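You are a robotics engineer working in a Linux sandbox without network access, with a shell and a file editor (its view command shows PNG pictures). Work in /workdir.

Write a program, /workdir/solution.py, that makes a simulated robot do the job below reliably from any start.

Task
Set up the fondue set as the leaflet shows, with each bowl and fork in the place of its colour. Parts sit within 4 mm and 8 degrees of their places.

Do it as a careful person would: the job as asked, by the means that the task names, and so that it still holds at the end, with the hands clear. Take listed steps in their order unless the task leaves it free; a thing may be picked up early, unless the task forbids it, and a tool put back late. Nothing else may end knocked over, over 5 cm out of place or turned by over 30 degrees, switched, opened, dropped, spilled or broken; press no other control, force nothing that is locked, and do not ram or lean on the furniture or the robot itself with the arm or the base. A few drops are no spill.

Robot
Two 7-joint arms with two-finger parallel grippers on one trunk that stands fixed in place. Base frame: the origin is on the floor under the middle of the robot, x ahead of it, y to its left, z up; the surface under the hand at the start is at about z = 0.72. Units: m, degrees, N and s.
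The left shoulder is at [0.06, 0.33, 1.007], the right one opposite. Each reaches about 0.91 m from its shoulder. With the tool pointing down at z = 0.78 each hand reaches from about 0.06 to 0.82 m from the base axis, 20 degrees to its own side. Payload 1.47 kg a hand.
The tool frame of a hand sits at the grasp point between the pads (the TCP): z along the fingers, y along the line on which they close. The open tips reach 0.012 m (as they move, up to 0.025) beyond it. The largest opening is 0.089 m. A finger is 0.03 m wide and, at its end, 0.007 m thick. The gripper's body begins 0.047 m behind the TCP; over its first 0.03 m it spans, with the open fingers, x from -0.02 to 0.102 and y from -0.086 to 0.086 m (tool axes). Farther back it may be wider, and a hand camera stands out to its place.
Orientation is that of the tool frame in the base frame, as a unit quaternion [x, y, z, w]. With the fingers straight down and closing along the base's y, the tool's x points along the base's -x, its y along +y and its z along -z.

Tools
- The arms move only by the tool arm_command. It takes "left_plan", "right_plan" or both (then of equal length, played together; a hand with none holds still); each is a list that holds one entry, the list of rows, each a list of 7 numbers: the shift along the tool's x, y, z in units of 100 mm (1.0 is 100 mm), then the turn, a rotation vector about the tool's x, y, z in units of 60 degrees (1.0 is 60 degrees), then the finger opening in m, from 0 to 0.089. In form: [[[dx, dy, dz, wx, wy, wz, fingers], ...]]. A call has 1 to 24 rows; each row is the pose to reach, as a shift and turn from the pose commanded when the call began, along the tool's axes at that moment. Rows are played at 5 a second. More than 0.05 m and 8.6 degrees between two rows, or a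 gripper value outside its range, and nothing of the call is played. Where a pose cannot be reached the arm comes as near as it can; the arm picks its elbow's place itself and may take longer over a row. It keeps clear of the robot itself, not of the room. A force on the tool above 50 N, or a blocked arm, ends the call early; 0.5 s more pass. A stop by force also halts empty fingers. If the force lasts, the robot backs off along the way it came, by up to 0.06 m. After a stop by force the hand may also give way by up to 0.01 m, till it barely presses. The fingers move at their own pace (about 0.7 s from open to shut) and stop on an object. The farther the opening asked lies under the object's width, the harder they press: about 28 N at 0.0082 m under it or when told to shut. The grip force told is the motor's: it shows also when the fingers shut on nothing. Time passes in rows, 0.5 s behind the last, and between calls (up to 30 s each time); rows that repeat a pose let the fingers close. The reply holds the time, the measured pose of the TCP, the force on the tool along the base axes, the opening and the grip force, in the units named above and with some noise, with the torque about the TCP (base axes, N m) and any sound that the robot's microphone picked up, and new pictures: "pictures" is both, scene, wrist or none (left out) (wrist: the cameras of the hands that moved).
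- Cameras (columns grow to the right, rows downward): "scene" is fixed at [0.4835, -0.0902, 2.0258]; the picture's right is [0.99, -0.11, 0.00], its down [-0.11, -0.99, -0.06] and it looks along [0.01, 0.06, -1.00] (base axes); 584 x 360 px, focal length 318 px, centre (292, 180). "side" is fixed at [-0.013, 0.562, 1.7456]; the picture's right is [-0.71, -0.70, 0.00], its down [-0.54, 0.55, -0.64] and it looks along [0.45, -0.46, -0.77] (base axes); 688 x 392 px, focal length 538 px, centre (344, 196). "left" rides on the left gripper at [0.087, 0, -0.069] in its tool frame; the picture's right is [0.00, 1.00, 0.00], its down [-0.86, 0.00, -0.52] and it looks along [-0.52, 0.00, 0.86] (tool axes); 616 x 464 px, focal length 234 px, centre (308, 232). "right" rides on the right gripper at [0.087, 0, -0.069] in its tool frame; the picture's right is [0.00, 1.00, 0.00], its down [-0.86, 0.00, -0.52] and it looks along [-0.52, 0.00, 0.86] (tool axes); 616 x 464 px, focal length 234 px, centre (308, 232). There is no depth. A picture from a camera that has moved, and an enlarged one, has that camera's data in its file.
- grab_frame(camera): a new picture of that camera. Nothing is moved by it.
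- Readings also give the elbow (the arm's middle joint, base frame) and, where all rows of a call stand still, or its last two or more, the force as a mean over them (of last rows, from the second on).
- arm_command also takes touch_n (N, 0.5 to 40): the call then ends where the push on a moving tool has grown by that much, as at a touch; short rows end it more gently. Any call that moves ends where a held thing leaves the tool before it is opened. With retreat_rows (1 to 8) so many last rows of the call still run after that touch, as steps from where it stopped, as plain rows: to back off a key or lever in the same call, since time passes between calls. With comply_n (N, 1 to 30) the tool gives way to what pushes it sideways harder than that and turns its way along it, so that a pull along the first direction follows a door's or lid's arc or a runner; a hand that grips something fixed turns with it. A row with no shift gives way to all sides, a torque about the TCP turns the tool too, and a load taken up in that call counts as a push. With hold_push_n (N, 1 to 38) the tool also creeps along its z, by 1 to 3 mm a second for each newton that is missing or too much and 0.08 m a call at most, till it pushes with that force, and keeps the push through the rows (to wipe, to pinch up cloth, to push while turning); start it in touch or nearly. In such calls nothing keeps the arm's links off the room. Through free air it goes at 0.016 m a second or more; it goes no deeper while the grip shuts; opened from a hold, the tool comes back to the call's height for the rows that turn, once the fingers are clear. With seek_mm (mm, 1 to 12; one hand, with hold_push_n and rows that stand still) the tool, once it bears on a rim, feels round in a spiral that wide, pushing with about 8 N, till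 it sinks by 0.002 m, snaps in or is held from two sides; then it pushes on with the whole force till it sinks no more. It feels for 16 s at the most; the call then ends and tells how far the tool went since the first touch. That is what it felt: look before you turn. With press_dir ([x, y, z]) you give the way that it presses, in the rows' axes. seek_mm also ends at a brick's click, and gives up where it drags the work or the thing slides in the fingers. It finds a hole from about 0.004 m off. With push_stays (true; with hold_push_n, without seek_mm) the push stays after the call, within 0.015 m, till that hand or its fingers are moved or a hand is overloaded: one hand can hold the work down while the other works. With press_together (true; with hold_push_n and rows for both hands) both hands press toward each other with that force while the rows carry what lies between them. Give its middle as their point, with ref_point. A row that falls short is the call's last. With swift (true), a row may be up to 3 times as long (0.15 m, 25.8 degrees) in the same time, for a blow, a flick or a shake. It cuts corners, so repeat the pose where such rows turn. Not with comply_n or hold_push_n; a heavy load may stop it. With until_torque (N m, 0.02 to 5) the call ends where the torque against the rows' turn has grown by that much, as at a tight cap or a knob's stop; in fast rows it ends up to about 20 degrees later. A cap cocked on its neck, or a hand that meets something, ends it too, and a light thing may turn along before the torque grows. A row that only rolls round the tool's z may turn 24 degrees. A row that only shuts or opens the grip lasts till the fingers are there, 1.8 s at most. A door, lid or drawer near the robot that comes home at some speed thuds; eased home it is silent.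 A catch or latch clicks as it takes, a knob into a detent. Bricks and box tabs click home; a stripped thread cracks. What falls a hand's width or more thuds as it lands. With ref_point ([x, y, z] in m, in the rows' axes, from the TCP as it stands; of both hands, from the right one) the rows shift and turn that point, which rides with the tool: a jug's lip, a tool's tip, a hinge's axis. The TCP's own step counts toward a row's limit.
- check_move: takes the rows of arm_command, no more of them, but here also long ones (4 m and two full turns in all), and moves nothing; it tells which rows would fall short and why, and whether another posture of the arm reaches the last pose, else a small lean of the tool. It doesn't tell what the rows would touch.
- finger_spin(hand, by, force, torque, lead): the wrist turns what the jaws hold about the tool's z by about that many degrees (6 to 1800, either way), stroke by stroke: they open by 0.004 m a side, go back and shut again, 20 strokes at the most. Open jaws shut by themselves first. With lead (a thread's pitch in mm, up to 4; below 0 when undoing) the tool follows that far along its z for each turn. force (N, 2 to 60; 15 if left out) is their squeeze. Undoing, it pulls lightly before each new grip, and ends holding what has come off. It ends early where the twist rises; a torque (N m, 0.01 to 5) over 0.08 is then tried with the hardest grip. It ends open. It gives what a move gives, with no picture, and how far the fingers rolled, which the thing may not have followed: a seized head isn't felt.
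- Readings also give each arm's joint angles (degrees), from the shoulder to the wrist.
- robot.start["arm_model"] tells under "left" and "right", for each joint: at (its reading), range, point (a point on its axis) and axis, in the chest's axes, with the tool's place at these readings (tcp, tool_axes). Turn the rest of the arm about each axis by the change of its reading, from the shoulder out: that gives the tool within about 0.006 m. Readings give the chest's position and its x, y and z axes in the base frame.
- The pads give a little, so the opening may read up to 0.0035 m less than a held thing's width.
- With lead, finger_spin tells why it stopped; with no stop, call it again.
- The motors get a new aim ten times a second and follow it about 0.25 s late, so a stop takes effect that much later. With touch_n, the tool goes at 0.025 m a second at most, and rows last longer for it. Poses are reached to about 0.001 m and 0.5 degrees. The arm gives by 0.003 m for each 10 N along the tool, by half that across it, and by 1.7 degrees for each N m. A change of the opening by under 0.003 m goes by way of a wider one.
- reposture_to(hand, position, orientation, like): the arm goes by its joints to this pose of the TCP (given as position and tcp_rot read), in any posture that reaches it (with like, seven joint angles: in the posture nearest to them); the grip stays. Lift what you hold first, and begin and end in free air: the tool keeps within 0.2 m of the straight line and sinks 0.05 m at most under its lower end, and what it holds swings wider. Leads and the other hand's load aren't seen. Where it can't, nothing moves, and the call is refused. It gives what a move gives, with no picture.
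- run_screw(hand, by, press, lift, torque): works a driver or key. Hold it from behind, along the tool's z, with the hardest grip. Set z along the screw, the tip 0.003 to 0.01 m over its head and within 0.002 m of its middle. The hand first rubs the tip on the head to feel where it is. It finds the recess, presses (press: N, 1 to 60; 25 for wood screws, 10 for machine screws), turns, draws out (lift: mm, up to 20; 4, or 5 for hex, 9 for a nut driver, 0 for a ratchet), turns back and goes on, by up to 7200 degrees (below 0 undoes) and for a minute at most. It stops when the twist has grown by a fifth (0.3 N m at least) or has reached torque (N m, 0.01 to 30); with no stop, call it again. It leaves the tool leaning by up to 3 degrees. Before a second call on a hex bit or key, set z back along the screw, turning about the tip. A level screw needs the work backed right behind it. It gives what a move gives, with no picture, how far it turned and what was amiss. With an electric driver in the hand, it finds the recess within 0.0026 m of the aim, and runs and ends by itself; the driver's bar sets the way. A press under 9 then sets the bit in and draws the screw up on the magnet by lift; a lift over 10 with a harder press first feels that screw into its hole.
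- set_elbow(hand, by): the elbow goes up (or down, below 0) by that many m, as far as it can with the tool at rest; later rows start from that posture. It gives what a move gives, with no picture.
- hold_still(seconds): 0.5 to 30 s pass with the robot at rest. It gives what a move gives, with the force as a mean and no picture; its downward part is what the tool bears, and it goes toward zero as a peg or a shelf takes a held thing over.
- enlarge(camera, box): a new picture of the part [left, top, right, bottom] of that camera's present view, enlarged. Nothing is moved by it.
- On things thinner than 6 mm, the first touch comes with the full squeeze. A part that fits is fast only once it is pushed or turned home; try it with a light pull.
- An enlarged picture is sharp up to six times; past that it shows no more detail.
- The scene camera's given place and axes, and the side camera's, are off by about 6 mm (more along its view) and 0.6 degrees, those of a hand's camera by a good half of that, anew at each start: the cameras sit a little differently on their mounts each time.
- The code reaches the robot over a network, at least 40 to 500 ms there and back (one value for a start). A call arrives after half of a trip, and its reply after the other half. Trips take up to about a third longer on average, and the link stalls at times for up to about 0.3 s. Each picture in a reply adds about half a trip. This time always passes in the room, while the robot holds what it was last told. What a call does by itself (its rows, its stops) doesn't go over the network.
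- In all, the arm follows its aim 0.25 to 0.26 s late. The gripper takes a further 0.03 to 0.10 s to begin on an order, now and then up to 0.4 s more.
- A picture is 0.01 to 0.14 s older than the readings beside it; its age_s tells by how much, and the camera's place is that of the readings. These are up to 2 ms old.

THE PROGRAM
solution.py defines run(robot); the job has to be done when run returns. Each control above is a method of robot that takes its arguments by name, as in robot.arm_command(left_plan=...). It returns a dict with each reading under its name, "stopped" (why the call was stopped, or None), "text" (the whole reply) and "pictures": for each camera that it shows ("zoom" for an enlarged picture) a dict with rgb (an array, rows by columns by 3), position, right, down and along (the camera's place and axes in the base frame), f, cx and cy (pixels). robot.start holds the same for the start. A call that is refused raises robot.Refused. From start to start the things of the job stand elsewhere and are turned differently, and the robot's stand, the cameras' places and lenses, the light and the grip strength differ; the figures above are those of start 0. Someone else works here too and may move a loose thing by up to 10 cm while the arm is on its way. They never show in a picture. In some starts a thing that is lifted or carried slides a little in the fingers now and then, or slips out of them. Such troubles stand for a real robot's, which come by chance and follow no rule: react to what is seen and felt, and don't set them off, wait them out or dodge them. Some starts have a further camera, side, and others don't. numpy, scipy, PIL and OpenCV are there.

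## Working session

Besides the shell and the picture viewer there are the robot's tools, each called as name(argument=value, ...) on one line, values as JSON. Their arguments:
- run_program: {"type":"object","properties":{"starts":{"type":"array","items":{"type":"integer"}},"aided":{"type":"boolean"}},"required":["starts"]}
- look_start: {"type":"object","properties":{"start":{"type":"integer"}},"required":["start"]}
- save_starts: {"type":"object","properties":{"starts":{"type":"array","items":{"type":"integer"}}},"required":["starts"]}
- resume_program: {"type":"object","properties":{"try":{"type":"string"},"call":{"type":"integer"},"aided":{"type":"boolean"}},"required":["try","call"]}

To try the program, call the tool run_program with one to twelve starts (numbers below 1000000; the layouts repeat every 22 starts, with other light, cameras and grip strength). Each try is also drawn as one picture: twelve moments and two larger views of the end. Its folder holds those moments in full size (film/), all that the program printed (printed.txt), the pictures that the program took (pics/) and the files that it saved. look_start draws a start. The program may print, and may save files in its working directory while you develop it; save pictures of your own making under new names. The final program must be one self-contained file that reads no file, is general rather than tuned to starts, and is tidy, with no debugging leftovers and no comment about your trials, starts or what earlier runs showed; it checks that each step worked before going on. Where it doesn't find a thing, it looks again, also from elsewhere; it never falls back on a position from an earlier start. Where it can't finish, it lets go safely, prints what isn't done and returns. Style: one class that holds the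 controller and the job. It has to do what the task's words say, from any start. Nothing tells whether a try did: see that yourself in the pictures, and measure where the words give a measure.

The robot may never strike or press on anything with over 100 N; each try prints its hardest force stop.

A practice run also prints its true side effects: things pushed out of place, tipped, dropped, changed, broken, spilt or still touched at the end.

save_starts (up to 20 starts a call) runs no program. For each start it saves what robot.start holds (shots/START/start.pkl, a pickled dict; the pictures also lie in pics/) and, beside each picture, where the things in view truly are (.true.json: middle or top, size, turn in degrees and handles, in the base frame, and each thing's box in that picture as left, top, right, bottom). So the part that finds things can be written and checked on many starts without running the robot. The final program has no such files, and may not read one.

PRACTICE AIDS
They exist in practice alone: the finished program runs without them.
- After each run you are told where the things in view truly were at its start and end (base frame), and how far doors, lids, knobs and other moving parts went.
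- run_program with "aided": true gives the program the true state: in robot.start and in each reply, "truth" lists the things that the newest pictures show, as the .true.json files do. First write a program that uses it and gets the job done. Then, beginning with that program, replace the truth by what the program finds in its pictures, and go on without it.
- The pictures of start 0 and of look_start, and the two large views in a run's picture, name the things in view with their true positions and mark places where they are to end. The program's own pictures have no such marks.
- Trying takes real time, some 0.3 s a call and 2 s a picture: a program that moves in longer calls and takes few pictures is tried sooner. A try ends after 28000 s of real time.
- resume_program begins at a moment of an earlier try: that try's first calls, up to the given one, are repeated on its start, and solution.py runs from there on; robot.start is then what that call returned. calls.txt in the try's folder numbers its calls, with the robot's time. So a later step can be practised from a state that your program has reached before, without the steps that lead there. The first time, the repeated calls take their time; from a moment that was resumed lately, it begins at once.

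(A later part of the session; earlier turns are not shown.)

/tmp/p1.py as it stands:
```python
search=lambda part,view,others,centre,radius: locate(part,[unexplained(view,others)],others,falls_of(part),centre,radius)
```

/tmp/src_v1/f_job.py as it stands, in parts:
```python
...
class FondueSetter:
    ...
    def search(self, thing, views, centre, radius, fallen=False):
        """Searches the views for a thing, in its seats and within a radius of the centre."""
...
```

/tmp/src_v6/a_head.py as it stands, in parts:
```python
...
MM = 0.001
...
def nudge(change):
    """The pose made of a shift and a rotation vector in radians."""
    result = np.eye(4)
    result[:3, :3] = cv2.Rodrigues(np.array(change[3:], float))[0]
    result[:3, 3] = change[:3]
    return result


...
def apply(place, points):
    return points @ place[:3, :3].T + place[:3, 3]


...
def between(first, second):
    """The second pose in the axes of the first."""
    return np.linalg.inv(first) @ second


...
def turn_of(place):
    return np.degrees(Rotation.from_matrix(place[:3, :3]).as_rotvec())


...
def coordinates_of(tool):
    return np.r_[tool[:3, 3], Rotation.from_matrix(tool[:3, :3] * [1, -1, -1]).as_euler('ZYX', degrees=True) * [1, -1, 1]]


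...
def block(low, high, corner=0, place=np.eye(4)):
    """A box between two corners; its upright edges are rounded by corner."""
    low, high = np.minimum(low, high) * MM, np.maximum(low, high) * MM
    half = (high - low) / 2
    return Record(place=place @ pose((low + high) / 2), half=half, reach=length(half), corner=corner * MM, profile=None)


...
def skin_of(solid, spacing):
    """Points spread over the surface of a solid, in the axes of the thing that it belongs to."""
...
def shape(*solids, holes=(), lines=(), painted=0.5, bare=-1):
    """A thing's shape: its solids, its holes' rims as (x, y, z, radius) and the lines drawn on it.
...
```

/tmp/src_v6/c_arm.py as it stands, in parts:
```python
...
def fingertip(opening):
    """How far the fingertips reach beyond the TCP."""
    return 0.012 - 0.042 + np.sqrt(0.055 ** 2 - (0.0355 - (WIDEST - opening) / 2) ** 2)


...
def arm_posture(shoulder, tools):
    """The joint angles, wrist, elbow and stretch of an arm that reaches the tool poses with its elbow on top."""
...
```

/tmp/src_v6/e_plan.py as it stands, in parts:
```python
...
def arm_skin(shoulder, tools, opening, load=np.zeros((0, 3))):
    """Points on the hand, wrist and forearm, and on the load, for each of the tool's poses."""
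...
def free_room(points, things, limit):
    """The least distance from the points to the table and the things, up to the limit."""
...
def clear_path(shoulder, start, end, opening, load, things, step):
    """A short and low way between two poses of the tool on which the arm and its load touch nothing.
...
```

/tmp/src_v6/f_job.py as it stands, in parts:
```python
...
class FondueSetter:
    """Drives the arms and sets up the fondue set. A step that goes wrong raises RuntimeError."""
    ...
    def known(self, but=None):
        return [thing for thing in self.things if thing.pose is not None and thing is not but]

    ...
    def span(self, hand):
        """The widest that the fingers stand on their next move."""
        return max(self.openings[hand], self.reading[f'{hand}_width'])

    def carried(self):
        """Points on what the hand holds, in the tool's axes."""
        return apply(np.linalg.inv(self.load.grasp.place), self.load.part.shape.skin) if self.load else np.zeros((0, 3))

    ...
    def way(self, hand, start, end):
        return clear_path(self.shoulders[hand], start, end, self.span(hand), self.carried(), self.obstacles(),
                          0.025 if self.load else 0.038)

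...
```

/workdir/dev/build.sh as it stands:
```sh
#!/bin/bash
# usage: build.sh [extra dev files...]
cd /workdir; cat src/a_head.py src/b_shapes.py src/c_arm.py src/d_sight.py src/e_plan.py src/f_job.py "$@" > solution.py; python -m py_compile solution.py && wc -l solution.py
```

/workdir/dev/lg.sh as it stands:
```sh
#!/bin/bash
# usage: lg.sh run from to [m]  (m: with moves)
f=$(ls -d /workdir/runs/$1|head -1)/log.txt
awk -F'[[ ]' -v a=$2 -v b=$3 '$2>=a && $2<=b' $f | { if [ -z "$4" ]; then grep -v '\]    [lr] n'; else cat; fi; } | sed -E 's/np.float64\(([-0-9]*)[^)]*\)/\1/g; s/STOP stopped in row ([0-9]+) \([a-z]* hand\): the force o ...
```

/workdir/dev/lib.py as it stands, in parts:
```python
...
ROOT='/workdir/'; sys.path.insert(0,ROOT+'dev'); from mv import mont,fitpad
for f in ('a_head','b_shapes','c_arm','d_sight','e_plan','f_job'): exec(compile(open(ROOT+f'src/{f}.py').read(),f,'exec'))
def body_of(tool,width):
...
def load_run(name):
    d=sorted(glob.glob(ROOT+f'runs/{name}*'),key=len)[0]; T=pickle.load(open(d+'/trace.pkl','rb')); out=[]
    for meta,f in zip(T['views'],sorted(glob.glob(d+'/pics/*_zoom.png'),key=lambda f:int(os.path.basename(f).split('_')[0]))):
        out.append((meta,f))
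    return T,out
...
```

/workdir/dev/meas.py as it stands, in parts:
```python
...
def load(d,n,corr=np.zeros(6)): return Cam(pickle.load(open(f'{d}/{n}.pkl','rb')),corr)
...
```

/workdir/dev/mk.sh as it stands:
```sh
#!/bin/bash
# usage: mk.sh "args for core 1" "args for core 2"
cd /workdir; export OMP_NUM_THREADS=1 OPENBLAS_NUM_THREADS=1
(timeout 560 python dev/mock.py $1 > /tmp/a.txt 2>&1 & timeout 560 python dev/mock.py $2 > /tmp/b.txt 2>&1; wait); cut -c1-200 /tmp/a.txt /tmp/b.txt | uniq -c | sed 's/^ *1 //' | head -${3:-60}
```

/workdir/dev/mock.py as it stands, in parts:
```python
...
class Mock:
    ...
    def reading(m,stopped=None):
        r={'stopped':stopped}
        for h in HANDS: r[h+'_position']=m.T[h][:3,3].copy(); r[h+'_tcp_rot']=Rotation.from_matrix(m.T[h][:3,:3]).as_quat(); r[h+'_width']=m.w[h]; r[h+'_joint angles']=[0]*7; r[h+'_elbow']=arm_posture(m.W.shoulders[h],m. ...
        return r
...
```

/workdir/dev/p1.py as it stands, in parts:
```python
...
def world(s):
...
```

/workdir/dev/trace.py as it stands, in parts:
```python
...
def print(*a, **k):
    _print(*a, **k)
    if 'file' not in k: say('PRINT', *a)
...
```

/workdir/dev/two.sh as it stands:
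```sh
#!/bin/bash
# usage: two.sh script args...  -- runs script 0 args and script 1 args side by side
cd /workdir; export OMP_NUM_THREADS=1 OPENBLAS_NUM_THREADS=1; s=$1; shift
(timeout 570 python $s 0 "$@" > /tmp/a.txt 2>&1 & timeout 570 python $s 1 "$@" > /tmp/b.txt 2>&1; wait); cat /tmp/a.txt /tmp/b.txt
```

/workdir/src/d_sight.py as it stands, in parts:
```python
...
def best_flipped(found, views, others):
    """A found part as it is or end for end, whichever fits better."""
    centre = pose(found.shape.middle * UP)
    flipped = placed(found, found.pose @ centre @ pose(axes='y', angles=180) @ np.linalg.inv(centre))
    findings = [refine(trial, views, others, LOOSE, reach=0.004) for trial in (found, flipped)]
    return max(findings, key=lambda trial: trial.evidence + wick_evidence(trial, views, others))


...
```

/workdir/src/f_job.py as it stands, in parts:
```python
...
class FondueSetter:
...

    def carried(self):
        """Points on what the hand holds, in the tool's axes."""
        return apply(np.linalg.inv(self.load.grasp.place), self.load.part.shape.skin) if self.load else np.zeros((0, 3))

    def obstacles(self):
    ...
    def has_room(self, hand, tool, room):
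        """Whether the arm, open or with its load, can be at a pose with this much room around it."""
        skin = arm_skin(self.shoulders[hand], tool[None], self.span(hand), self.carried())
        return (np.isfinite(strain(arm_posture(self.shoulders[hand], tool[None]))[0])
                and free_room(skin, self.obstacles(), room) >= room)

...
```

```bash
cd /workdir; cat > /tmp/t205.py <<'EOF'
import sys; exec(open('/workdir/dev/p1.py').read().split("if __name__")[0])
T,E=load_run('021_start205')
e0=[e for e in E if e[0]['call']==346][0]; e1=[e for e in E if e[0]['call']==348][0]
J=FondueSetter(world(205%22).robot)
for t,(n,k,c,p) in zip(J.things,e1[0]['before']): t.pose=p
sh=J.shoulders['left']; A,B=e0[0]['tool'],e1[0]['tool']
P=clear_path(sh,A,B,0.089,np.zeros((0,3)),J.known(),0.038)
print(coordinates_of(A).round(3))
for p in P:
    sk=arm_skin(sh,p[None],0.089); r={t.name:free_room(sk,[t],0.08) for t in J.known()}; n=min(r,key=r.get)
    sk2=arm_skin(sh,p[None],0.027); 
    print(coordinates_of(p).round(3).tolist(), n, round(r[n]*1000), round(free_room(sk2,J.known(),0.08)*1000), arm_posture(sh,p[None]).joints[0].round().tolist())
EOF
OMP_NUM_THREADS=1 python /tmp/t205.py
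```

```text
[ 0.497 -0.184  0.86  35.689 39.898  0.134]
[0.497, -0.184, 0.88, 35.689, 39.898, 0.134] board 51 41 [62.0, 51.0, 0.0, 61.0, -41.0, 78.0, 111.0]
[0.52, -0.163, 0.885, 37.09, 39.384, 0.134] blue fork 36 21 [59.0, 50.0, 0.0, 63.0, -40.0, 76.0, 110.0]
[0.542, -0.142, 0.89, 38.494, 38.87, 0.133] blue fork 22 -3 [57.0, 49.0, 0.0, 65.0, -40.0, 75.0, 109.0]
[0.564, -0.12, 0.895, 39.888, 38.355, 0.133] blue fork 24 -6 [54.0, 48.0, 0.0, 65.0, -40.0, 75.0, 107.0]
[0.587, -0.099, 0.9, 41.263, 37.841, 0.133] blue fork 17 -4 [51.0, 47.0, 0.0, 65.0, -40.0, 74.0, 106.0]
[0.609, -0.078, 0.905, 42.607, 37.327, 0.133] green fork 21 2 [48.0, 48.0, 0.0, 64.0, -39.0, 74.0, 104.0]
[0.631, -0.057, 0.91, 43.912, 36.812, 0.133] green fork 28 28 [45.0, 48.0, 0.0, 62.0, -39.0, 74.0, 102.0]
[0.654, -0.035, 0.915, 45.169, 36.298, 0.133] green fork 40 40 [43.0, 49.0, 0.0, 60.0, -38.0, 74.0, 100.0]
[0.676, -0.014, 0.92, 46.371, 35.784, 0.133] green fork 56 56 [40.0, 51.0, 0.0, 56.0, -37.0, 74.0, 97.0]
[0.699, 0.007, 0.925, 47.51, 35.269, 0.132] green fork 76 76 [37.0, 53.0, 0.0, 52.0, -36.0, 75.0, 94.0]
[0.721, 0.028, 0.93, 48.582, 34.755, 0.132] board 80 80 [35.0, 56.0, 0.0, 45.0, -36.0, 77.0, 91.0]
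[0.727, 0.057, 0.935, 49.656, 34.24, 0.132] board 80 80 [32.0, 52.0, 0.0, 51.0, -35.0, 75.0, 91.0]
[0.733, 0.086, 0.94, 50.767, 33.726, 0.132] board 80 80 [30.0, 50.0, 0.0, 55.0, -35.0, 73.0, 90.0]
[0.739, 0.115, 0.945, 51.905, 33.212, 0.132] board 80 80 [27.0, 47.0, 0.0, 58.0, -35.0, 72.0, 89.0]
[0.745, 0.144, 0.95, 53.064, 32.697, 0.132] red fork 72 75 [25.0, 46.0, 0.0, 60.0, -34.0, 70.0, 88.0]
[0.751, 0.173, 0.955, 54.236, 32.183, 0.132] red fork 60 54 [22.0, 45.0, 0.0, 61.0, -34.0, 70.0, 87.0]
[0.756, 0.202, 0.96, 55.413, 31.669, 0.132] red fork 52 40 [19.0, 44.0, 0.0, 61.0, -33.0, 69.0, 85.0]
[0.762, 0.231, 0.965, 56.585, 31.154, 0.131] red fork 48 35 [17.0, 43.0, 0.0, 61.0, -32.0, 69.0, 83.0]
[0.768, 0.26, 0.97, 57.746, 30.64, 0.131] red fork 62 47 [14.0, 43.0, 0.0, 60.0, -31.0, 69.0, 82.0]
[0.774, 0.289, 0.975, 58.886, 30.126, 0.131] yellow fork 69 63 [12.0, 44.0, 0.0, 59.0, -30.0, 69.0, 79.0]
[0.78, 0.318, 0.98, 59.999, 29.611, 0.131] yellow fork 62 58 [9.0, 45.0, 0.0, 56.0, -29.0, 70.0, 77.0]
[0.78, 0.318, 0.98, 59.999, 29.611, 0.131] yellow fork 62 58 [9.0, 45.0, 0.0, 56.0, -29.0, 70.0, 77.0]
```

```bash
cd /workdir; cat > dev/sweep.py <<'EOF'
# replays travels between views with changing openings; reports overlaps
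import sys; exec(open('/workdir/dev/p1.py').read().split("if __name__")[0])
half=int(sys.argv[1]); runs=sorted(os.path.basename(d) for pat in sys.argv[2:] for d in glob.glob(ROOT+'runs/'+pat))
J=FondueSetter(world(0).robot)
for name in runs[half::2]:
    T,E=load_run(name)
    for (a,_),(b,_) in zip(E[15:-1],E[16:]):
        if a['hand']!=b['hand'] or a['held'] or b['held'] or abs(a['width']-b['width'])<0.01 or b['call']-a['call']>3: continue
        for t,(n,k,c,p) in zip(J.things,b['before']): t.pose=p
        sh=J.shoulders[a['hand']]
        P=clear_path(sh,a['tool'],b['tool'],max(a['width'],b['width']),np.zeros((0,3)),J.known(),0.012)
        if P is None: continue
        r=free_room(arm_skin(sh,P,min(a['width'],b['width'])),J.known(),0.05)
        if r<0.007: print(name,a['call'],b['call'],round(a['width']/MM),round(b['width']/MM),round(r/MM,1),flush=True)
EOF
dev/two.sh dev/sweep.py '021_*' '020_*'; W=150 dev/lg.sh 021_start206 314 330 m | sed -E 's/ miss \[[^]]*\] [0-9.]+//' | tail -9
```

```text
020_start118 347 349 88 27 -5.2
021_start202 404 406 26 88 -0.6
021_start206 328 330 89 27 -3.8
021_start210 310 312 27 89 5.7
021_start210 335 337 26 89 2.4
020_start119 271 274 88 27 4.2
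020_start126 325 327 88 27 -3.4
020_start126 369 372 89 27 7.0
020_start129 341 343 27 88 6.2
021_start203 264 267 89 27 -2.6
021_start205 346 348 89 27 -6.0
021_start207 259 262 89 26 3.6
021_start207 278 280 26 89 6.1
021_start211 321 323 27 88 -0.6
323 seat yellow fork board True
324 l n11 at [.540 .096 .859] [-80.6 39.9 0.2] w 89.1 F [-0.2, 0.2, 1.0] el 22 
326 l n24 at [.477 -.070 .881] [18. 25.7 -0.1] w 89.1 F [1.1, 0.0, -0.6] el 10 
327 l n8 at [.465 -.101 .862] [39.4 39.6 0.4] w 89.1 F [0.6, 0.0, 0.5] el 22 
328 seat yellow fork board True
328 SPIN yellow fork [.560 -.025 0.83] tilt 0.0
328 DONE yellow fork
328 PLAN red fork left lean 20 width 13 cost 0.39 to ('board', (-72, 105, 32), 0)
329 l n21 at [0.689 .064 .979] [-20.2 20.1 -0.] w 26.6 F [0.2, 0.4, -0.6] el 10 
```

```bash
cd /workdir; for s in 201 202 209 211; do echo == $s; n=$(grep -m1 'PRINT Setback' runs/021_start$s/log.txt | sed -E 's/^\[([0-9]+).*/\1/'); W=120 dev/lg.sh 021_start$s $((n-1)) 999 | grep -v 'seat \|set_elbow\|reposture' | awk '/DONE/{d++} d<1' | head -24; done
```

```text
== 201
411 PRINT Setback: the lid slipped out of the fingers.
421 lid OK 0.86 moved [.461 -.328 .744] tilt 6.0
421 spot_anyhow lid True
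421 PLAN lid right lean -10 width 26 cost 0.12 to ('pot', (0, 0, 52), 70)
426 lid OK 0.77 moved [-1. -0. 0.1] [.460 -.328 .744] tilt 6.7
433 lid OK 0.74 moved [-0.4 0.4 0.4] [.622 -0.08 .907] tilt 0.6
433 board OK 0.71 moved [0.1 1.3 0.] [0.645 -.079 0.779] tilt 0.0
435 set_in True left -1.5
440 lid OK 0.80 moved [-1. 0.8 -2.1] [.623 -.077 .872] tilt 0.2
== 202
151 PRINT Setback: the ring slipped out of the fingers.
158 ring OK 0.81 moved [.708 -.384 .743] tilt 179.4
158 spot_anyhow ring True
158 PLAN ring right lean -30 width 25 cost 0.87 to [0.453 -0.2 0.779]
163 ring OK 0.86 moved [-0.1 -0.1 -0.] [.708 -.384 .743] tilt 179.7
170 ring OK 0.87 moved [-0.8 -1.4 -2.4] [.452 -.202 .802] tilt 89.7
172 set_in True left 0.7
177 ring FAILED 0.18 moved [6.3 -12.8 -4.5] [.459 -.216 .774] tilt 92.3
177 PRINT Setback: the ring is not where it was.
184 ring OK 0.88 moved [.462 -.267 .723] tilt 0.9
184 spot_anyhow ring True
184 PLAN ring right lean -0 width 25 cost 0.38 to ('board', (0, 0, 80), 120)
188 ring OK 0.89 moved [-0.3 -0.5 0.3] [.462 -.267 0.724] tilt 0.0
194 ring OK 0.81 moved [0.1 0.2 -0.1] [.647 -.123 .837] tilt 0.1
194 board OK 0.79 moved [-0.3 -0.4 0.] [.666 -.126 0.779] tilt 0.0
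196 set_in True left 0.2
201 ring OK 0.82 moved [0.7 -0.2 0.1] [.647 -.124 .804] tilt 0.1
== 209
87 PRINT Setback: the leg slipped out of the fingers.
94 leg OK 0.84 moved [.535 .127 .746] tilt 57.0
94 spot_anyhow leg True
94 PLAN leg left lean -50 width 12 cost 0.75 to ('board', (2, 47, 12), 230)
98 leg OK 0.87 moved [-1.1 0.5 1.1] [.534 .127 .747] tilt 56.3
106 leg OK 0.77 moved [1.2 0.2 -0.3] [.580 -.030 .806] tilt 0.4
106 board OK 0.77 moved [-0.5 -0.5 -0.] [.553 -.030 0.779] tilt 0.0
110 set_in True left -0.7
115 leg OK 0.89 moved [-1.3 0. -0.2] [.578 -.030 0.77] tilt 0.1
== 211
239 PRINT Setback: the blue fork slipped out of the fingers.
247 blue fork OK 0.71 moved [.599 .175 .734] tilt 90.5
247 spot_anyhow blue fork True
247 PLAN blue fork left lean -80 width 13 cost 3.23 to ('board', (72, 105, 32), 180)
251 blue fork OK 0.76 moved [-0.2 0.1 0.1] [.599 .175 .734] tilt 90.3
256 PRINT Setback: the blue fork slipped out of the fingers.
263 blue fork OK 0.72 moved [0.59 .153 .734] tilt 90.3
263 spot_anyhow blue fork True
263 PLAN blue fork right lean -40 width 13 cost 4.35 to ('board', (72, 105, 32), 180)
270 blue fork OK 0.70 moved [-0.4 0.3 0.2] [.589 .153 .734] tilt 90.3
279 blue fork OK 0.66 moved [0.4 0.2 -0.2] [.719 -.197 .940] tilt 1.3
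279 board OK 0.78 moved [0.5 0.5 0.] [.638 -.119 0.779] tilt 0.0
281 set_in True left 0.3
287 blue fork OK 0.87 moved [-0.1 -0.8 0.4] [.718 -0.198 .830] tilt 0.2
293 SPIN blue fork [.718 -0.198 0.83] tilt 0.0
```

```bash
cd /workdir; cat > dev/sub.py <<'EOF'
def sub(f,a,b,n=1):
    s=open(f).read(); assert s.count(a)==n,(f,a,s.count(a)); open(f,'w').write(s.replace(a,b))
A,B,C,D,E,F=('/workdir/src/'+n+'.py' for n in ('a_head','b_shapes','c_arm','d_sight','e_plan','f_job'))
EOF
python - <<'EOF'
exec(open('/workdir/dev/sub.py').read())
sub(F,'''    def carried(self):
        """Points on what the hand holds, in the tool's axes."""
        return apply(np.linalg.inv(self.load.grasp.place), self.load.part.shape.skin) if self.load else np.zeros((0, 3))
''','''    def filling(self, hand):
        """Points on what the hand holds, or on the gap in which its empty fingers move, in the tool's axes."""
        if self.load:
            return apply(np.linalg.inv(self.load.grasp.place), self.load.part.shape.skin)
        side, tip = self.span(hand) / 2 / MM, fingertip(min(self.openings[hand], self.reading[f'{hand}_width'])) / MM
        return skin_of(block((-16.5, -side, tip), (16.5, side + 1, -47)), 0.008)
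''')
sub(F,"self.carried()","self.filling(hand)",2)
sub(D,'''    """A found part as it is or end for end, whichever fits better."""
''','''    """A found part as it is or end for end, whichever fits better. The ring is the same either way."""
    if found.kind == 'ring':
        return found
''')
EOF
grep -n "carried" dev/*.py src/*.py; sed -n '/^def block/,/^def rod/p;/^def skin_of/,/^$/p' src/a_head.py; dev/mk.sh "19 3 7" "0 8 10"
```

```text
def block(low, high, corner=0, place=np.eye(4)):
    """A box between two corners; its upright edges are rounded by corner."""
    low, high = np.minimum(low, high) * MM, np.maximum(low, high) * MM
    half = (high - low) / 2
    return Record(place=place @ pose((low + high) / 2), half=half, reach=length(half), corner=corner * MM, profile=None)


def turned(profile, place=np.eye(4)):
    """A solid of revolution about z from its (radius, height) outline, which runs outward from below."""
    profile = np.array(profile, float) * MM
    middle = (profile[:, 1].min() + profile[:, 1].max()) / 2
    profile[:, 1] -= middle
    half = profile.max(axis=0)[[0, 0, 1]]
    cell, border = 0.2 * MM, 30 * MM
    corner = np.array([-half[0] - border, -half[2] - border])
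    columns, rows = np.ceil(-2 * corner / cell).astype(int)
    inside = np.zeros((rows, columns), np.uint8)
    for side in (1, -1):
        cv2.fillPoly(inside, [np.round((profile * [side, 1] - corner) / cell).astype(np.int32)], 1)
    field = cv2.distanceTransform(1 - inside, cv2.DIST_L2, 5) - cv2.distanceTransform(inside, cv2.DIST_L2, 5)
    return Record(place=place @ pose((0, 0, middle)), half=half, reach=np.hypot(half[0], half[2]), profile=profile,
                  field=(field + 1) * cell, cell=cell, origin=corner)


def rod(radius, height, place=np.eye(4)):
def skin_of(solid, spacing):
    """Points spread over the surface of a solid, in the axes of the thing that it belongs to."""
    if solid.profile is None:
        ticks = [np.linspace(-half, half, int(np.ceil(2 * half / spacing)) + 1) for half in solid.half]
        points = np.stack(np.meshgrid(*ticks), -1).reshape(-1, 3)
        return apply(solid.place, points[np.isclose(np.abs(points), solid.half).any(axis=1)])
    rings = [corner for start, end in zip(solid.profile[:-1], solid.profile[1:])
             for corner in np.linspace(start, end, int(np.ceil(length(end - start) / spacing)), endpoint=False)]
    return apply(solid.place, np.vstack([circle(radius, UP * height, spacing)[0] for radius, height in rings if radius]))

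start 19
The fondue set is set up.
   243 calls 703s sim 105 pics, cpu 13s, wrong: []
start 3
The fondue set is set up.
   252 calls 743s sim 105 pics, cpu 16s, wrong: []
start 7
The fondue set is set up.
   260 calls 779s sim 105 pics, cpu 31s, wrong: []
start 0
The fondue set is set up.
   261 calls 791s sim 105 pics, cpu 35s, wrong: []
start 8
The fondue set is set up.
   251 calls 747s sim 105 pics, cpu 20s, wrong: []
start 10
The fondue set is set up.
   254 calls 750s sim 105 pics, cpu 15s, wrong: []
```

```bash
cd /workdir; cat dev/mock.py; echo ----; cat dev/stress.py; echo ----; cat dev/cases.py; echo ---; cat dev/drops.py
```

```text
# usage: mock.py [-d p] layouts...  -- runs the job's logic against a kinematic stand-in with true perception; -d: chance of a drop per carrying call
src=open('/workdir/dev/p1.py').read(); exec(src[:src.index("if __name__")])
import traceback
class Refused(Exception): pass
class Mock:
    Refused=Refused
    def __init__(m,s,drop,seed):
        m.W=world(s); m.start=pickle.load(open(ROOT+f'shots/{s}/start.pkl','rb')); m.rng=np.random.default_rng(seed); m.drop=drop
        m.T={h:m.W.tool(h) for h in HANDS}; m.w={h:0.089 for h in HANDS}; m.held=None; m.rows=0; m.calls=0; m.pics=0; m.events=[]
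    def reading(m,stopped=None):
        r={'stopped':stopped}
        for h in HANDS: r[h+'_position']=m.T[h][:3,3].copy(); r[h+'_tcp_rot']=Rotation.from_matrix(m.T[h][:3,:3]).as_quat(); r[h+'_width']=m.w[h]; r[h+'_joint angles']=[0]*7; r[h+'_elbow']=arm_posture(m.W.shoulders[h],m.T[h][None]).elbow[0]
        return r
    def support(m,p):
        for base,seat in [(m.W.thing(o.carrier),o.seat) for o in m.W.parts if o.kind==p.kind]+[(m.W.thing('rack'),s) for s in RACK_SEATS.get(p.kind,())]:
            at=m.W.seat_pose(base,seat)[:3,3]
            if base.pose is not None and length((at-p.pose[:3,3])[:2])<0.003 and p.pose[2,2]>0.99 and abs(p.pose[2,3]-at[2])<0.1 and (base.kind not in KINDS or base.pose[2,3]>0.728): return p.pose[2,3]-at[2]
        if p.kind=='ring': return skin_at(p)[:,2].min()-TABLE if length(p.pose[:2,3]-m.W.thing('tray').pose[:2,3])>0.14 else skin_at(p)[:,2].min()-TABLE-0.008
        low=skin_at(p)[:,2].min(); c=middle_of(p); floor=TABLE
        for n in ('tray','rack','board'):
            t=m.W.thing(n); s=t.shape.solids[0]
            if (np.abs(unapply(t.pose@s.place,c))[:2]<s.half[:2]).all(): floor=TABLE+2*s.half[2]
        return low-floor
    def arm_command(m,pictures=None,touch_n=None,**k):
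        h='right' if 'right_plan' in k else 'left'; rows=np.array(k[h+'_plan'][0]); json.dumps(k); assert 1<=len(rows)<=24; m.calls+=1
        T0=m.T[h]; P=[T0@nudge(np.r_[r[:3]*0.1,np.radians(r[3:6]*60)]) for r in rows]
        for a,b in zip([T0]+P,P):
            d=between(a,b); assert length(d[:3,3])<=0.05 and length(turn_of(d))<=8.6,(length(d[:3,3]),length(turn_of(d)))
        for T,r in zip(P,rows):
            m.rows+=1; down=T[2,3]<m.T[h][2,3]-1e-5; m.T[h]=T; assert 0<=r[6]<=0.089
            if m.held and m.held[0]==h:
                _,p,g=m.held; p.pose=T@g
                if r[6]>m.w[h]: m.held=None; m.w[h]=r[6]; p.pose=shifted(p.pose,-UP*m.support(p))
                elif touch_n and down and (gap:=m.support(p))<0: m.T[h]=shifted(T,-gap*UP); p.pose=m.T[h]@g; return m.reading('touch')
            elif r[6]==0 and m.w[h]>0:
                near=[(length(skin_at(p)-T[:3,3]).min(),i) for i,p in enumerate(m.W.parts) if p.pose is not None]
                p=m.job.parts[0]; best=None
                for d,i in sorted(near)[:3]:
                    p=m.W.parts[i]; L=unapply(T,skin_at(p)); L=L[(np.abs(L[:,0])<0.017)&(np.abs(L[:,1])<m.w[h]/2)&(L[:,2]<0.025)&(L[:,2]>-0.02)]
                    if len(L):
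                        w=min([g.width for g in KINDS[p.kind].grips]+[0.0763],key=lambda w:abs(w+ROOM-m.w[h]))
                        if abs(w+ROOM-m.w[h])<0.002: best=p,w; break
                if best: m.held=(h,best[0],between(T,best[0].pose)); m.w[h]=best[1]
                else: m.w[h]=0
            else: m.w[h]=r[6]
        if m.held and len(rows)>6 and not touch_n and m.rng.random()<m.drop:
            _,p,g=m.held; m.held=None; m.w[h]=0; tilt=90 if p.shape.slender else m.rng.choice([0,0,0,110,180]) if p.kind=='bowl' else 0
            for _ in range(100):
                p.pose=shifted(resting(p,tilt,m.rng.uniform(0,360),TABLE),np.r_[m.T[h][:2,3]+m.rng.normal(size=2)*0.06,0]); p.pose=shifted(p.pose,-UP*m.support(p))
                if free_room(skin_at(p)+0.004*UP,m.W.known(p),0.01)>0.002: break
            print('   DROP',p.name,tilt,middle_of(p).round(3)); return m.reading('left the tool')
        return m.reading()
    def enlarge(m,camera,box):
        json.dumps(box); m.pics+=1; C=m.T[camera]@m.W.cameras[camera]; L=m.start['pictures'][camera]; assert box[2]>box[0] and box[3]>box[1]
        k=min(616/(box[2]-box[0]),464/(box[3]-box[1]))/4
        return {'pictures':{'zoom':dict(rgb=np.zeros((116,154,3),np.uint8),position=C[:3,3],right=C[:3,0],down=C[:3,1],along=C[:3,2],f=L['f']*k,cx=77+(L['cx']-(box[0]+box[2])/2)*k,cy=58+(L['cy']-(box[1]+box[3])/2)*k)}}
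    def reposture_to(m,hand,position,orientation,like):
        m.T[hand]=shifted(np.eye(4),position); m.T[hand][:3,:3]=Rotation.from_quat(orientation).as_matrix(); return m.reading()
def trues(thing,views): return [t for t in M.W.things if t.name==thing.name and t.pose is not None and any(within(v,project(v,skin_at(t))).mean()>(0.5 if t.kind in KINDS else 0.02) for v in views)]
def refine(thing,views,others,play,starts=changes(),reach=0.008,frame=None):
    found=placed(thing,thing.pose); found.sure=0.1; found.evidence=0
    for t in trues(thing,views):
        if length(middle_of(t)-middle_of(thing))<reach+0.004 and angle(t.pose[:3,2],thing.pose[:3,2])<30: found.pose,found.sure,found.evidence=t.pose.copy(),0.8,50
    return found
def locate(thing,views,others,stances,centre,radius):
    out=[Record(**{**vars(thing),'pose':t.pose.copy(),'sure':0.8,'evidence':50}) for t in trues(thing,views) if length((middle_of(t)-centre)[:2])<radius]
    return [f for f in out if not crowded(f,others)]
def fit(*a,**k): pass
def tines_scores(f,v,sp): return 0.6-np.abs(sp)/900
def best_spun(f,*a): return f
def best_flipped(f,*a): return f
def unexplained(v,t): return v
def certainty(*a): return 0.8
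args=sys.argv[1:]; drop=0
if args[0]=='-d': drop=float(args[1]); args=args[2:]
for s in map(int,args):
    t0=time.time(); M=Mock(s%22,drop,s); J=M.job=FondueSetter(M); print('start',s)
    try: J.work()
    except Exception: print(traceback.format_exc()[-900:])
    bad=[p.name for p in M.W.parts if p.kind!='leg' and (misplacement(p,M.W.seat_pose(M.W.thing(p.carrier),p.seat))>np.array([0.004,8,8])).any()]
    print(f'   {M.calls} calls {M.rows/5+M.calls*0.9+M.pics*0.5:.0f}s sim {M.pics} pics, cpu {time.time()-t0:.0f}s, wrong: {bad}',flush=True)
----


# ======== development: lets parts fall on the way, and goes on past parts that fail
_P, _KINDS = 0.6, tuple(KINDS)
_seen = set(); _S = Record(rng=None, tally=[])
_play = FondueSetter.play
def play(J, hand, poses, **o):
    if _S.rng is None: _S.rng = np.random.default_rng(int(abs(J.robot.start['pictures']['scene']['position'][0]) * 1e6))
    if J.load and not o and len(poses) > 6 and id(J.load.part) not in _seen:
        part = J.load.part; _seen.add(id(part))
        if part.kind in _KINDS and _S.rng.random() < _P:
            k = int(_S.rng.integers(1, len(poses) - 2))
            if k > 4: _play(J, hand, poses[:k - 3])
            way = poses[k - 3 if k > 4 else 0:k + 3]; steps = [between(J.tool(hand), p) for p in way]
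            rows = [np.r_[s[:3, 3] / 0.1, turn_of(s) / 60, 0.0 if i < len(way) - 3 else min(WIDEST, J.load.width + 0.03)].tolist() for i, s in enumerate(steps)]
            J.call('arm_command', **{f'{hand}_plan': [rows]}, pictures='none'); part.pose = J.tool(hand) @ np.linalg.inv(J.load.grasp.place)
            say('DROP', part.name, middle_of(part).round(3), f'foot {skin_at(part)[:, 2].min():.3f}'); _S.tally.append([part.name, _state.calls, None])
            J.call('hold_still', seconds=1)
            return _play(J, hand, [J.tool(hand)] * 4)
    return _play(J, hand, poses, **o)
FondueSetter.play = play
_set_up = FondueSetter.set_up
def set_up(J, part):
    needs = [p for p in J.parts if getattr(p, 'skipped', 0) and (p.name == part.carrier or part.kind == 'ring' and p.kind == 'leg')]
    try:
        if needs: raise RuntimeError('skipped')
        r = _set_up(J, part); res = 'ok'
    except RuntimeError as e:
        say('GIVEUP', part.name, e); part.skipped = part.done = True; r = not needs; res = 'FAIL'
        if J.load:
            with contextlib.suppress(RuntimeError): J.stand_back()
        if not needs and part.pose is None: part.pose = pose((2, 0, 0))
        if part.pose is None: part.pose = pose((2, 0, 0))
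    for t in _S.tally:
        if t[2] is None and t[0] == part.name: t[2] = f'{res} in {_state.calls - t[1]}'; say('RESULT', *t)
    return r
FondueSetter.set_up = set_up
_measure = FondueSetter.measure
FondueSetter.measure = lambda J, part, views: None if getattr(part, 'skipped', 0) else _measure(J, part, views)
print = lambda *a, **k: _print(*a, **k) if 'file' in k else say('PRINT', *a)
----
# worlds at the moments when a dropped part had been found
exec(open('/workdir/dev/lib.py').read())
import re
def job_from(snap):
    J=FondueSetter(Record(start=pickle.load(open(ROOT+'shots/0/start.pkl','rb')),Refused=KeyError))
    for t,e in zip(J.things,snap): t.pose=None if e[3] is None or e[3][0,3]>1.5 else e[3].copy()
    for p in J.parts:
        if p.pose is not None: J.note_seat(p)
    return J
def collect(runs):
    out=[]
    for d in sorted(d for r in runs for d in glob.glob(ROOT+f'runs/{r}_start*')):
        L=open(d+'/log.txt').read().split('\n'); T=pickle.load(open(d+'/trace.pkl','rb'))['views']; old=[]
        for i,l in enumerate(L):
            m=re.match(r'\[(\d+) \d+s\] spot_anyhow (.*) True',l)
            if not m: continue
            v=[v for v in T if v['call']==int(m[1])][0]; f=v['fits'][-1]; snap=list(v['before']); snap[f[4]]=(*snap[f[4]][:3],f[2])
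            e=re.search(r'err \[(.*?)\]',L[i-1]+L[i-2])
            if e and length(np.array(e[1].split(),float))>25 or any(length(f[2][:3,3]-o)<0.01 for o in old): continue
            old.append(f[2][:3,3]); out.append((d.split('/')[-1].replace('_start',' ')+':'+m[1],snap,f[4],'no hand' in L[i+1]))
    return out
def top_view(J,part,size=300,half=0.16,extra=()):
    im=np.full((size,size,3),255,np.uint8); c=middle_of(part); px=lambda P:np.c_[-(P-c)[:,1],-(P-c)[:,0]]*size/2/half+size/2
    pts=[(p[2],p,(255,0,0) if t is part else None) for t in J.known() for p in apply(t.pose,np.vstack([skin_of(s,0.003) for s in t.shape.solids])) if length((p-c)[:2])<half*1.5]
    pts.sort(key=lambda e:e[0]+(e[2] is not None)); U=px(np.array([e[1] for e in pts])).astype(int)
    for (z,p,col),u in zip(pts,U): g=int(np.clip(235-(z-.72)*1800,0,255)); cv2.circle(im,tuple(map(int,u)),2,col or (g,g,g),-1)
    for P,col in extra:
        for u in px(P).astype(int): cv2.circle(im,tuple(map(int,u)),1,col,-1)
    return im
def sheet(ims,n=5):
    while len(ims)%n: ims.append(0*ims[0])
    save(np.vstack([np.hstack([cv2.rectangle(i,(0,0),i.shape[1::-1],(0,0,255),1) for i in ims[k:k+n]]) for k in range(0,len(ims),n)]))
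if __name__=='__main__':
    C=collect(sys.argv[1:]); pickle.dump(C,open('/tmp/cases.pkl','wb')); ims=[]
    for name,snap,i,bad in C:
        if bad:
            J=job_from(snap); im=top_view(J,J.things[i],260); cv2.putText(im,f'{name[2:]} t{angle(J.things[i].pose[:3,2],UP):.0f} z{middle_of(J.things[i])[2]:.3f}',(3,14),0,0.5,(0,0,255),1); ims.append(im)
    print(len(C),len(ims)); sheet(ims)
---
# usage: drops.py run [all]  -- where dropped parts landed and how the recovery went
exec(open('/workdir/dev/lib.py').read())
import re,collections
NAMES={'cup':'candle cup','tea light':'tea light','ring':'pot ring','pot':'fondue pot','lid':'fondue lid','leg':'stand leg'}
def tname(n): return NAMES.get(n) or (n.replace('bowl','dip bowl').replace('fork','fondue fork'))
for d in sorted(glob.glob(ROOT+f'runs/{sys.argv[1]}_start*'),key=lambda d:int(d.split('start')[-1])):
    L=open(d+'/log.txt').read().split('\n'); T=pickle.load(open(d+'/trace.pkl','rb'))['views']; s=d.split('start')[-1]
    for i,l in enumerate(L):
        m=re.match(r'\[(\d+) \d+s\] DROP (.*) \[(.*)\] foot (\S+)',l)
        if not m: continue
        c,name=int(m[1]),m[2]; at=np.array(m[3].split(),float)
        j=next((j for j in range(i,len(L)) if 'RESULT '+name in L[j] or 'GIVEUP' in L[j]),len(L)-1); ok=' ok ' in L[j]
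        if ok and len(sys.argv)<3: continue
        before=[v for v in T if v['call']<c][-1]; board=before['before'][0][3]; land=None
        old=[x['centre'] for v in T if c-60<v['call']<c for x in v['truth'] if x['name']==tname(name)]
        for v in [v for v in T if v['call']>c][:8]:
            cs=[x for x in v['truth'] if x['name']==tname(name) and (name!='leg' or x['tilt']>20)]
            if cs: land=min(cs,key=lambda x:length(np.array(x['centre'])-at)); break
        sb=collections.Counter(re.sub(r'the |Setback: |\.$|'+name+' ?','',x.split('PRINT ')[1])[:28] for x in L[i+1:j] if 'PRINT' in x and 'slipped' not in x)
        found=sum('spot_anyhow' in x and 'True' in x for x in L[i:j]); nf=sum('spot_anyhow' in x and 'False' in x for x in L[i:j])
        print(f"{s}:{c} {name} fall {float(m[4])-.72:.2f}",'?' if not land else f"moved {length(np.array(land['centre'])[:2]-at[:2]):.2f} {land['centre']} brd {(unapply(board,np.array(land['centre']))/MM).round().astype(int)} t{land['tilt']}",'ok' if ok else 'FAIL',f'+{found}-{nf}',dict(sb))
```

```bash
cd /workdir; python - <<'EOF'
exec(open('/workdir/dev/sub.py').read())
sub('/workdir/dev/mock.py',"""        for T,r in zip(P,rows):
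""","""        if not touch_n and len(rows)>3:
            Q=[T0]+P; held=m.held if m.held and m.held[0]==h else None; worst=(1,)
            for i in range(len(P)):
                a,b,c=Q[max(i-1,0)],Q[i],Q[i+1]; mid=lambda a,b:a@nudge(np.r_[between(a,b)[:3,3],np.radians(turn_of(between(a,b)))]/2)
                for T in (mid(b,c),mid(mid(a,b),mid(b,c))):
                    w=m.w[h] if held else m.w[h]+np.clip(rows[0][6]-m.w[h],-0.025*(i+1),0.025*(i+1))
                    sk=arm_skin(m.W.shoulders[h],T[None],w,apply(held[2],held[1].shape.skin) if held else np.zeros((0,3))); O=m.W.known(held and held[1])
                    r=free_room(sk,O,0.005)
                    if r<min(0.003,worst[0]): worst=(r,i,len(P),min(O,key=lambda o:free_room(sk,[o],0.005)).name,held and held[1].name)
            if len(worst)>1: print(f'   NEAR call {m.calls} {worst[0]*1000:.1f}',*worst[1:])
        for T,r in zip(P,rows):
""")
EOF
dev/mk.sh "0 1 2 3 4 5 6 7 8 9 10" "11 12 13 14 15 16 17 18 19 20 21" 200 | grep -v 'is set up' | paste -sd' ' | sed -E 's/ +/ /g; s/start/\nstart/g; s/sim [0-9]+ pics, //g'
```

```text
start 0 261 calls 791s cpu 36s, wrong: [] 
start 1 264 calls 799s cpu 39s, wrong: [] 
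start 2 254 calls 752s cpu 26s, wrong: [] 
start 3 252 calls 743s cpu 17s, wrong: [] 
start 4 290 calls 851s cpu 28s, wrong: [] 
start 5 249 calls 734s cpu 25s, wrong: [] 
start 6 248 calls 720s cpu 24s, wrong: [] 
start 7 260 calls 779s cpu 36s, wrong: [] 
start 8 251 calls 747s cpu 23s, wrong: [] 
start 9 248 calls 724s cpu 20s, wrong: [] 
start 10 254 calls 750s cpu 19s, wrong: [] 
start 11 256 calls 748s cpu 22s, wrong: [] 
start 12 245 calls 713s cpu 17s, wrong: [] 
start 13 259 calls 767s cpu 19s, wrong: [] 
start 14 242 calls 699s cpu 21s, wrong: [] 
start 15 258 calls 781s cpu 25s, wrong: [] 
start 16 264 calls 773s cpu 27s, wrong: [] 
start 17 258 calls 764s cpu 28s, wrong: [] 
start 18 250 calls 728s cpu 17s, wrong: [] 
start 19 243 calls 703s cpu 16s, wrong: [] 
start 20 247 calls 709s cpu 20s, wrong: [] 
start 21 246 calls 716s cpu 16s, wrong: []
```

```bash
cd /workdir; cat > /tmp/sl.py <<'EOF'
import glob,re
for f in sorted(glob.glob('/workdir/runs/0[12][015689]_*/log.txt')):
    if '/019' in f: continue
    L=open(f).read().split('\n')
    for i,l in enumerate(L):
        if 'slipped out' in l:
            j=max(k for k in range(i) if ' T20 ' in L[k] or k==0)
            t=lambda x:int(re.match(r'\[\d+ (\d+)s',x)[1]); pos=lambda x:[float(v) for v in re.search(r'at \[(.*?)\]',x)[1].split()]
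            r=re.search(r'row (\d+)',L[i-1]); n=re.search(r' n(\d+)',L[i-1])
            d=[round(a-b,2) for a,b in zip(pos(L[i-1]),pos(L[j]))]
            print(f.split('/')[-2][1:].replace('_start',' '),l.split('the ')[1][:-16],'calls after lift',i-1-j,'row',r and r[1],'/',n[1],'moved',d,'z',pos(L[i-1])[2])
EOF
python /tmp/sl.py; grep -B1 'slipped out' runs/021_start211/log.txt | head -1 | cut -c130-420
```

```text
15 19 cup calls after lift 0 row 6 / 6 moved [0.0, 0.0, 0.0] z 0.8037
15 19 cup calls after lift 0 row 6 / 6 moved [0.0, 0.0, 0.0] z 0.8112
15 4 yellow bowl calls after lift 1 row 7 / 24 moved [0.02, 0.0, 0.04] z 0.8548
15 8 leg calls after lift 1 row 17 / 24 moved [-0.04, -0.2, 0.02] z 0.8561
16 8 yellow bowl calls after lift 1 row 8 / 21 moved [-0.07, -0.11, 0.01] z 0.831
16 8 red fork calls after lift 1 row 19 / 24 moved [-0.15, -0.1, 0.0] z 1.0102
18 102 lid calls after lift 1 row 7 / 24 moved [-0.03, 0.0, 0.12] z 0.9518
18 99 blue bowl calls after lift 1 row 8 / 24 moved [-0.05, -0.05, 0.04] z 0.8569
20 114 green bowl calls after lift 0 row 5 / 6 moved [0.0, 0.0, 0.0] z 0.8043
20 118 blue bowl calls after lift 1 row 10 / 24 moved [-0.02, -0.07, 0.08] z 0.9059
20 123 ring calls after lift 1 row 15 / 22 moved [-0.1, 0.18, 0.04] z 0.8513
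20 123 red bowl calls after lift 0 row 6 / 6 moved [0.0, 0.0, 0.0] z 0.8114
20 126 yellow bowl calls after lift 1 row 1 / 24 moved [0.0, 0.0, 0.0] z 0.8138
20 127 blue bowl calls after lift 1 row 8 / 24 moved [-0.01, -0.03, 0.09] z 0.9047
20 129 pot calls after lift 0 row 6 / 6 moved [0.0, 0.0, 0.0] z 0.8317
21 201 lid calls after lift 0 row 5 / 6 moved [0.0, 0.0, 0.0] z 0.8134
21 202 ring calls after lift 0 row 5 / 6 moved [0.0, 0.0, 0.0] z 0.7964
21 202 pot calls after lift 2 row 15 / 24 moved [-0.0, 0.17, 0.04] z 0.8801
21 205 green bowl calls after lift 0 row 5 / 6 moved [0.0, 0.0, 0.0] z 0.8023
21 209 leg calls after lift 1 row 8 / 19 moved [0.02, -0.08, 0.0] z 0.8343
21 211 blue fork calls after lift 1 row 12 / 22 moved [-0.09, -0.14, 0.0] z 1.0094
21 211 blue fork calls after lift 1 row 8 / 24 moved [-0.01, -0.05, 0.03] z 0.8321
TOP stopped in row 12 (left hand): the held thing left the tool; the commanded pose is now the measured one heard=thud [18.0, 15.0, 0.0, 102.0, 44.0, 41.0, 106.0]
```

```bash
cd /workdir; dev/build.sh dev/trace.py; rm -rf /tmp/src_v7; cp -r src /tmp/src_v7
```

```text
1786 solution.py
```

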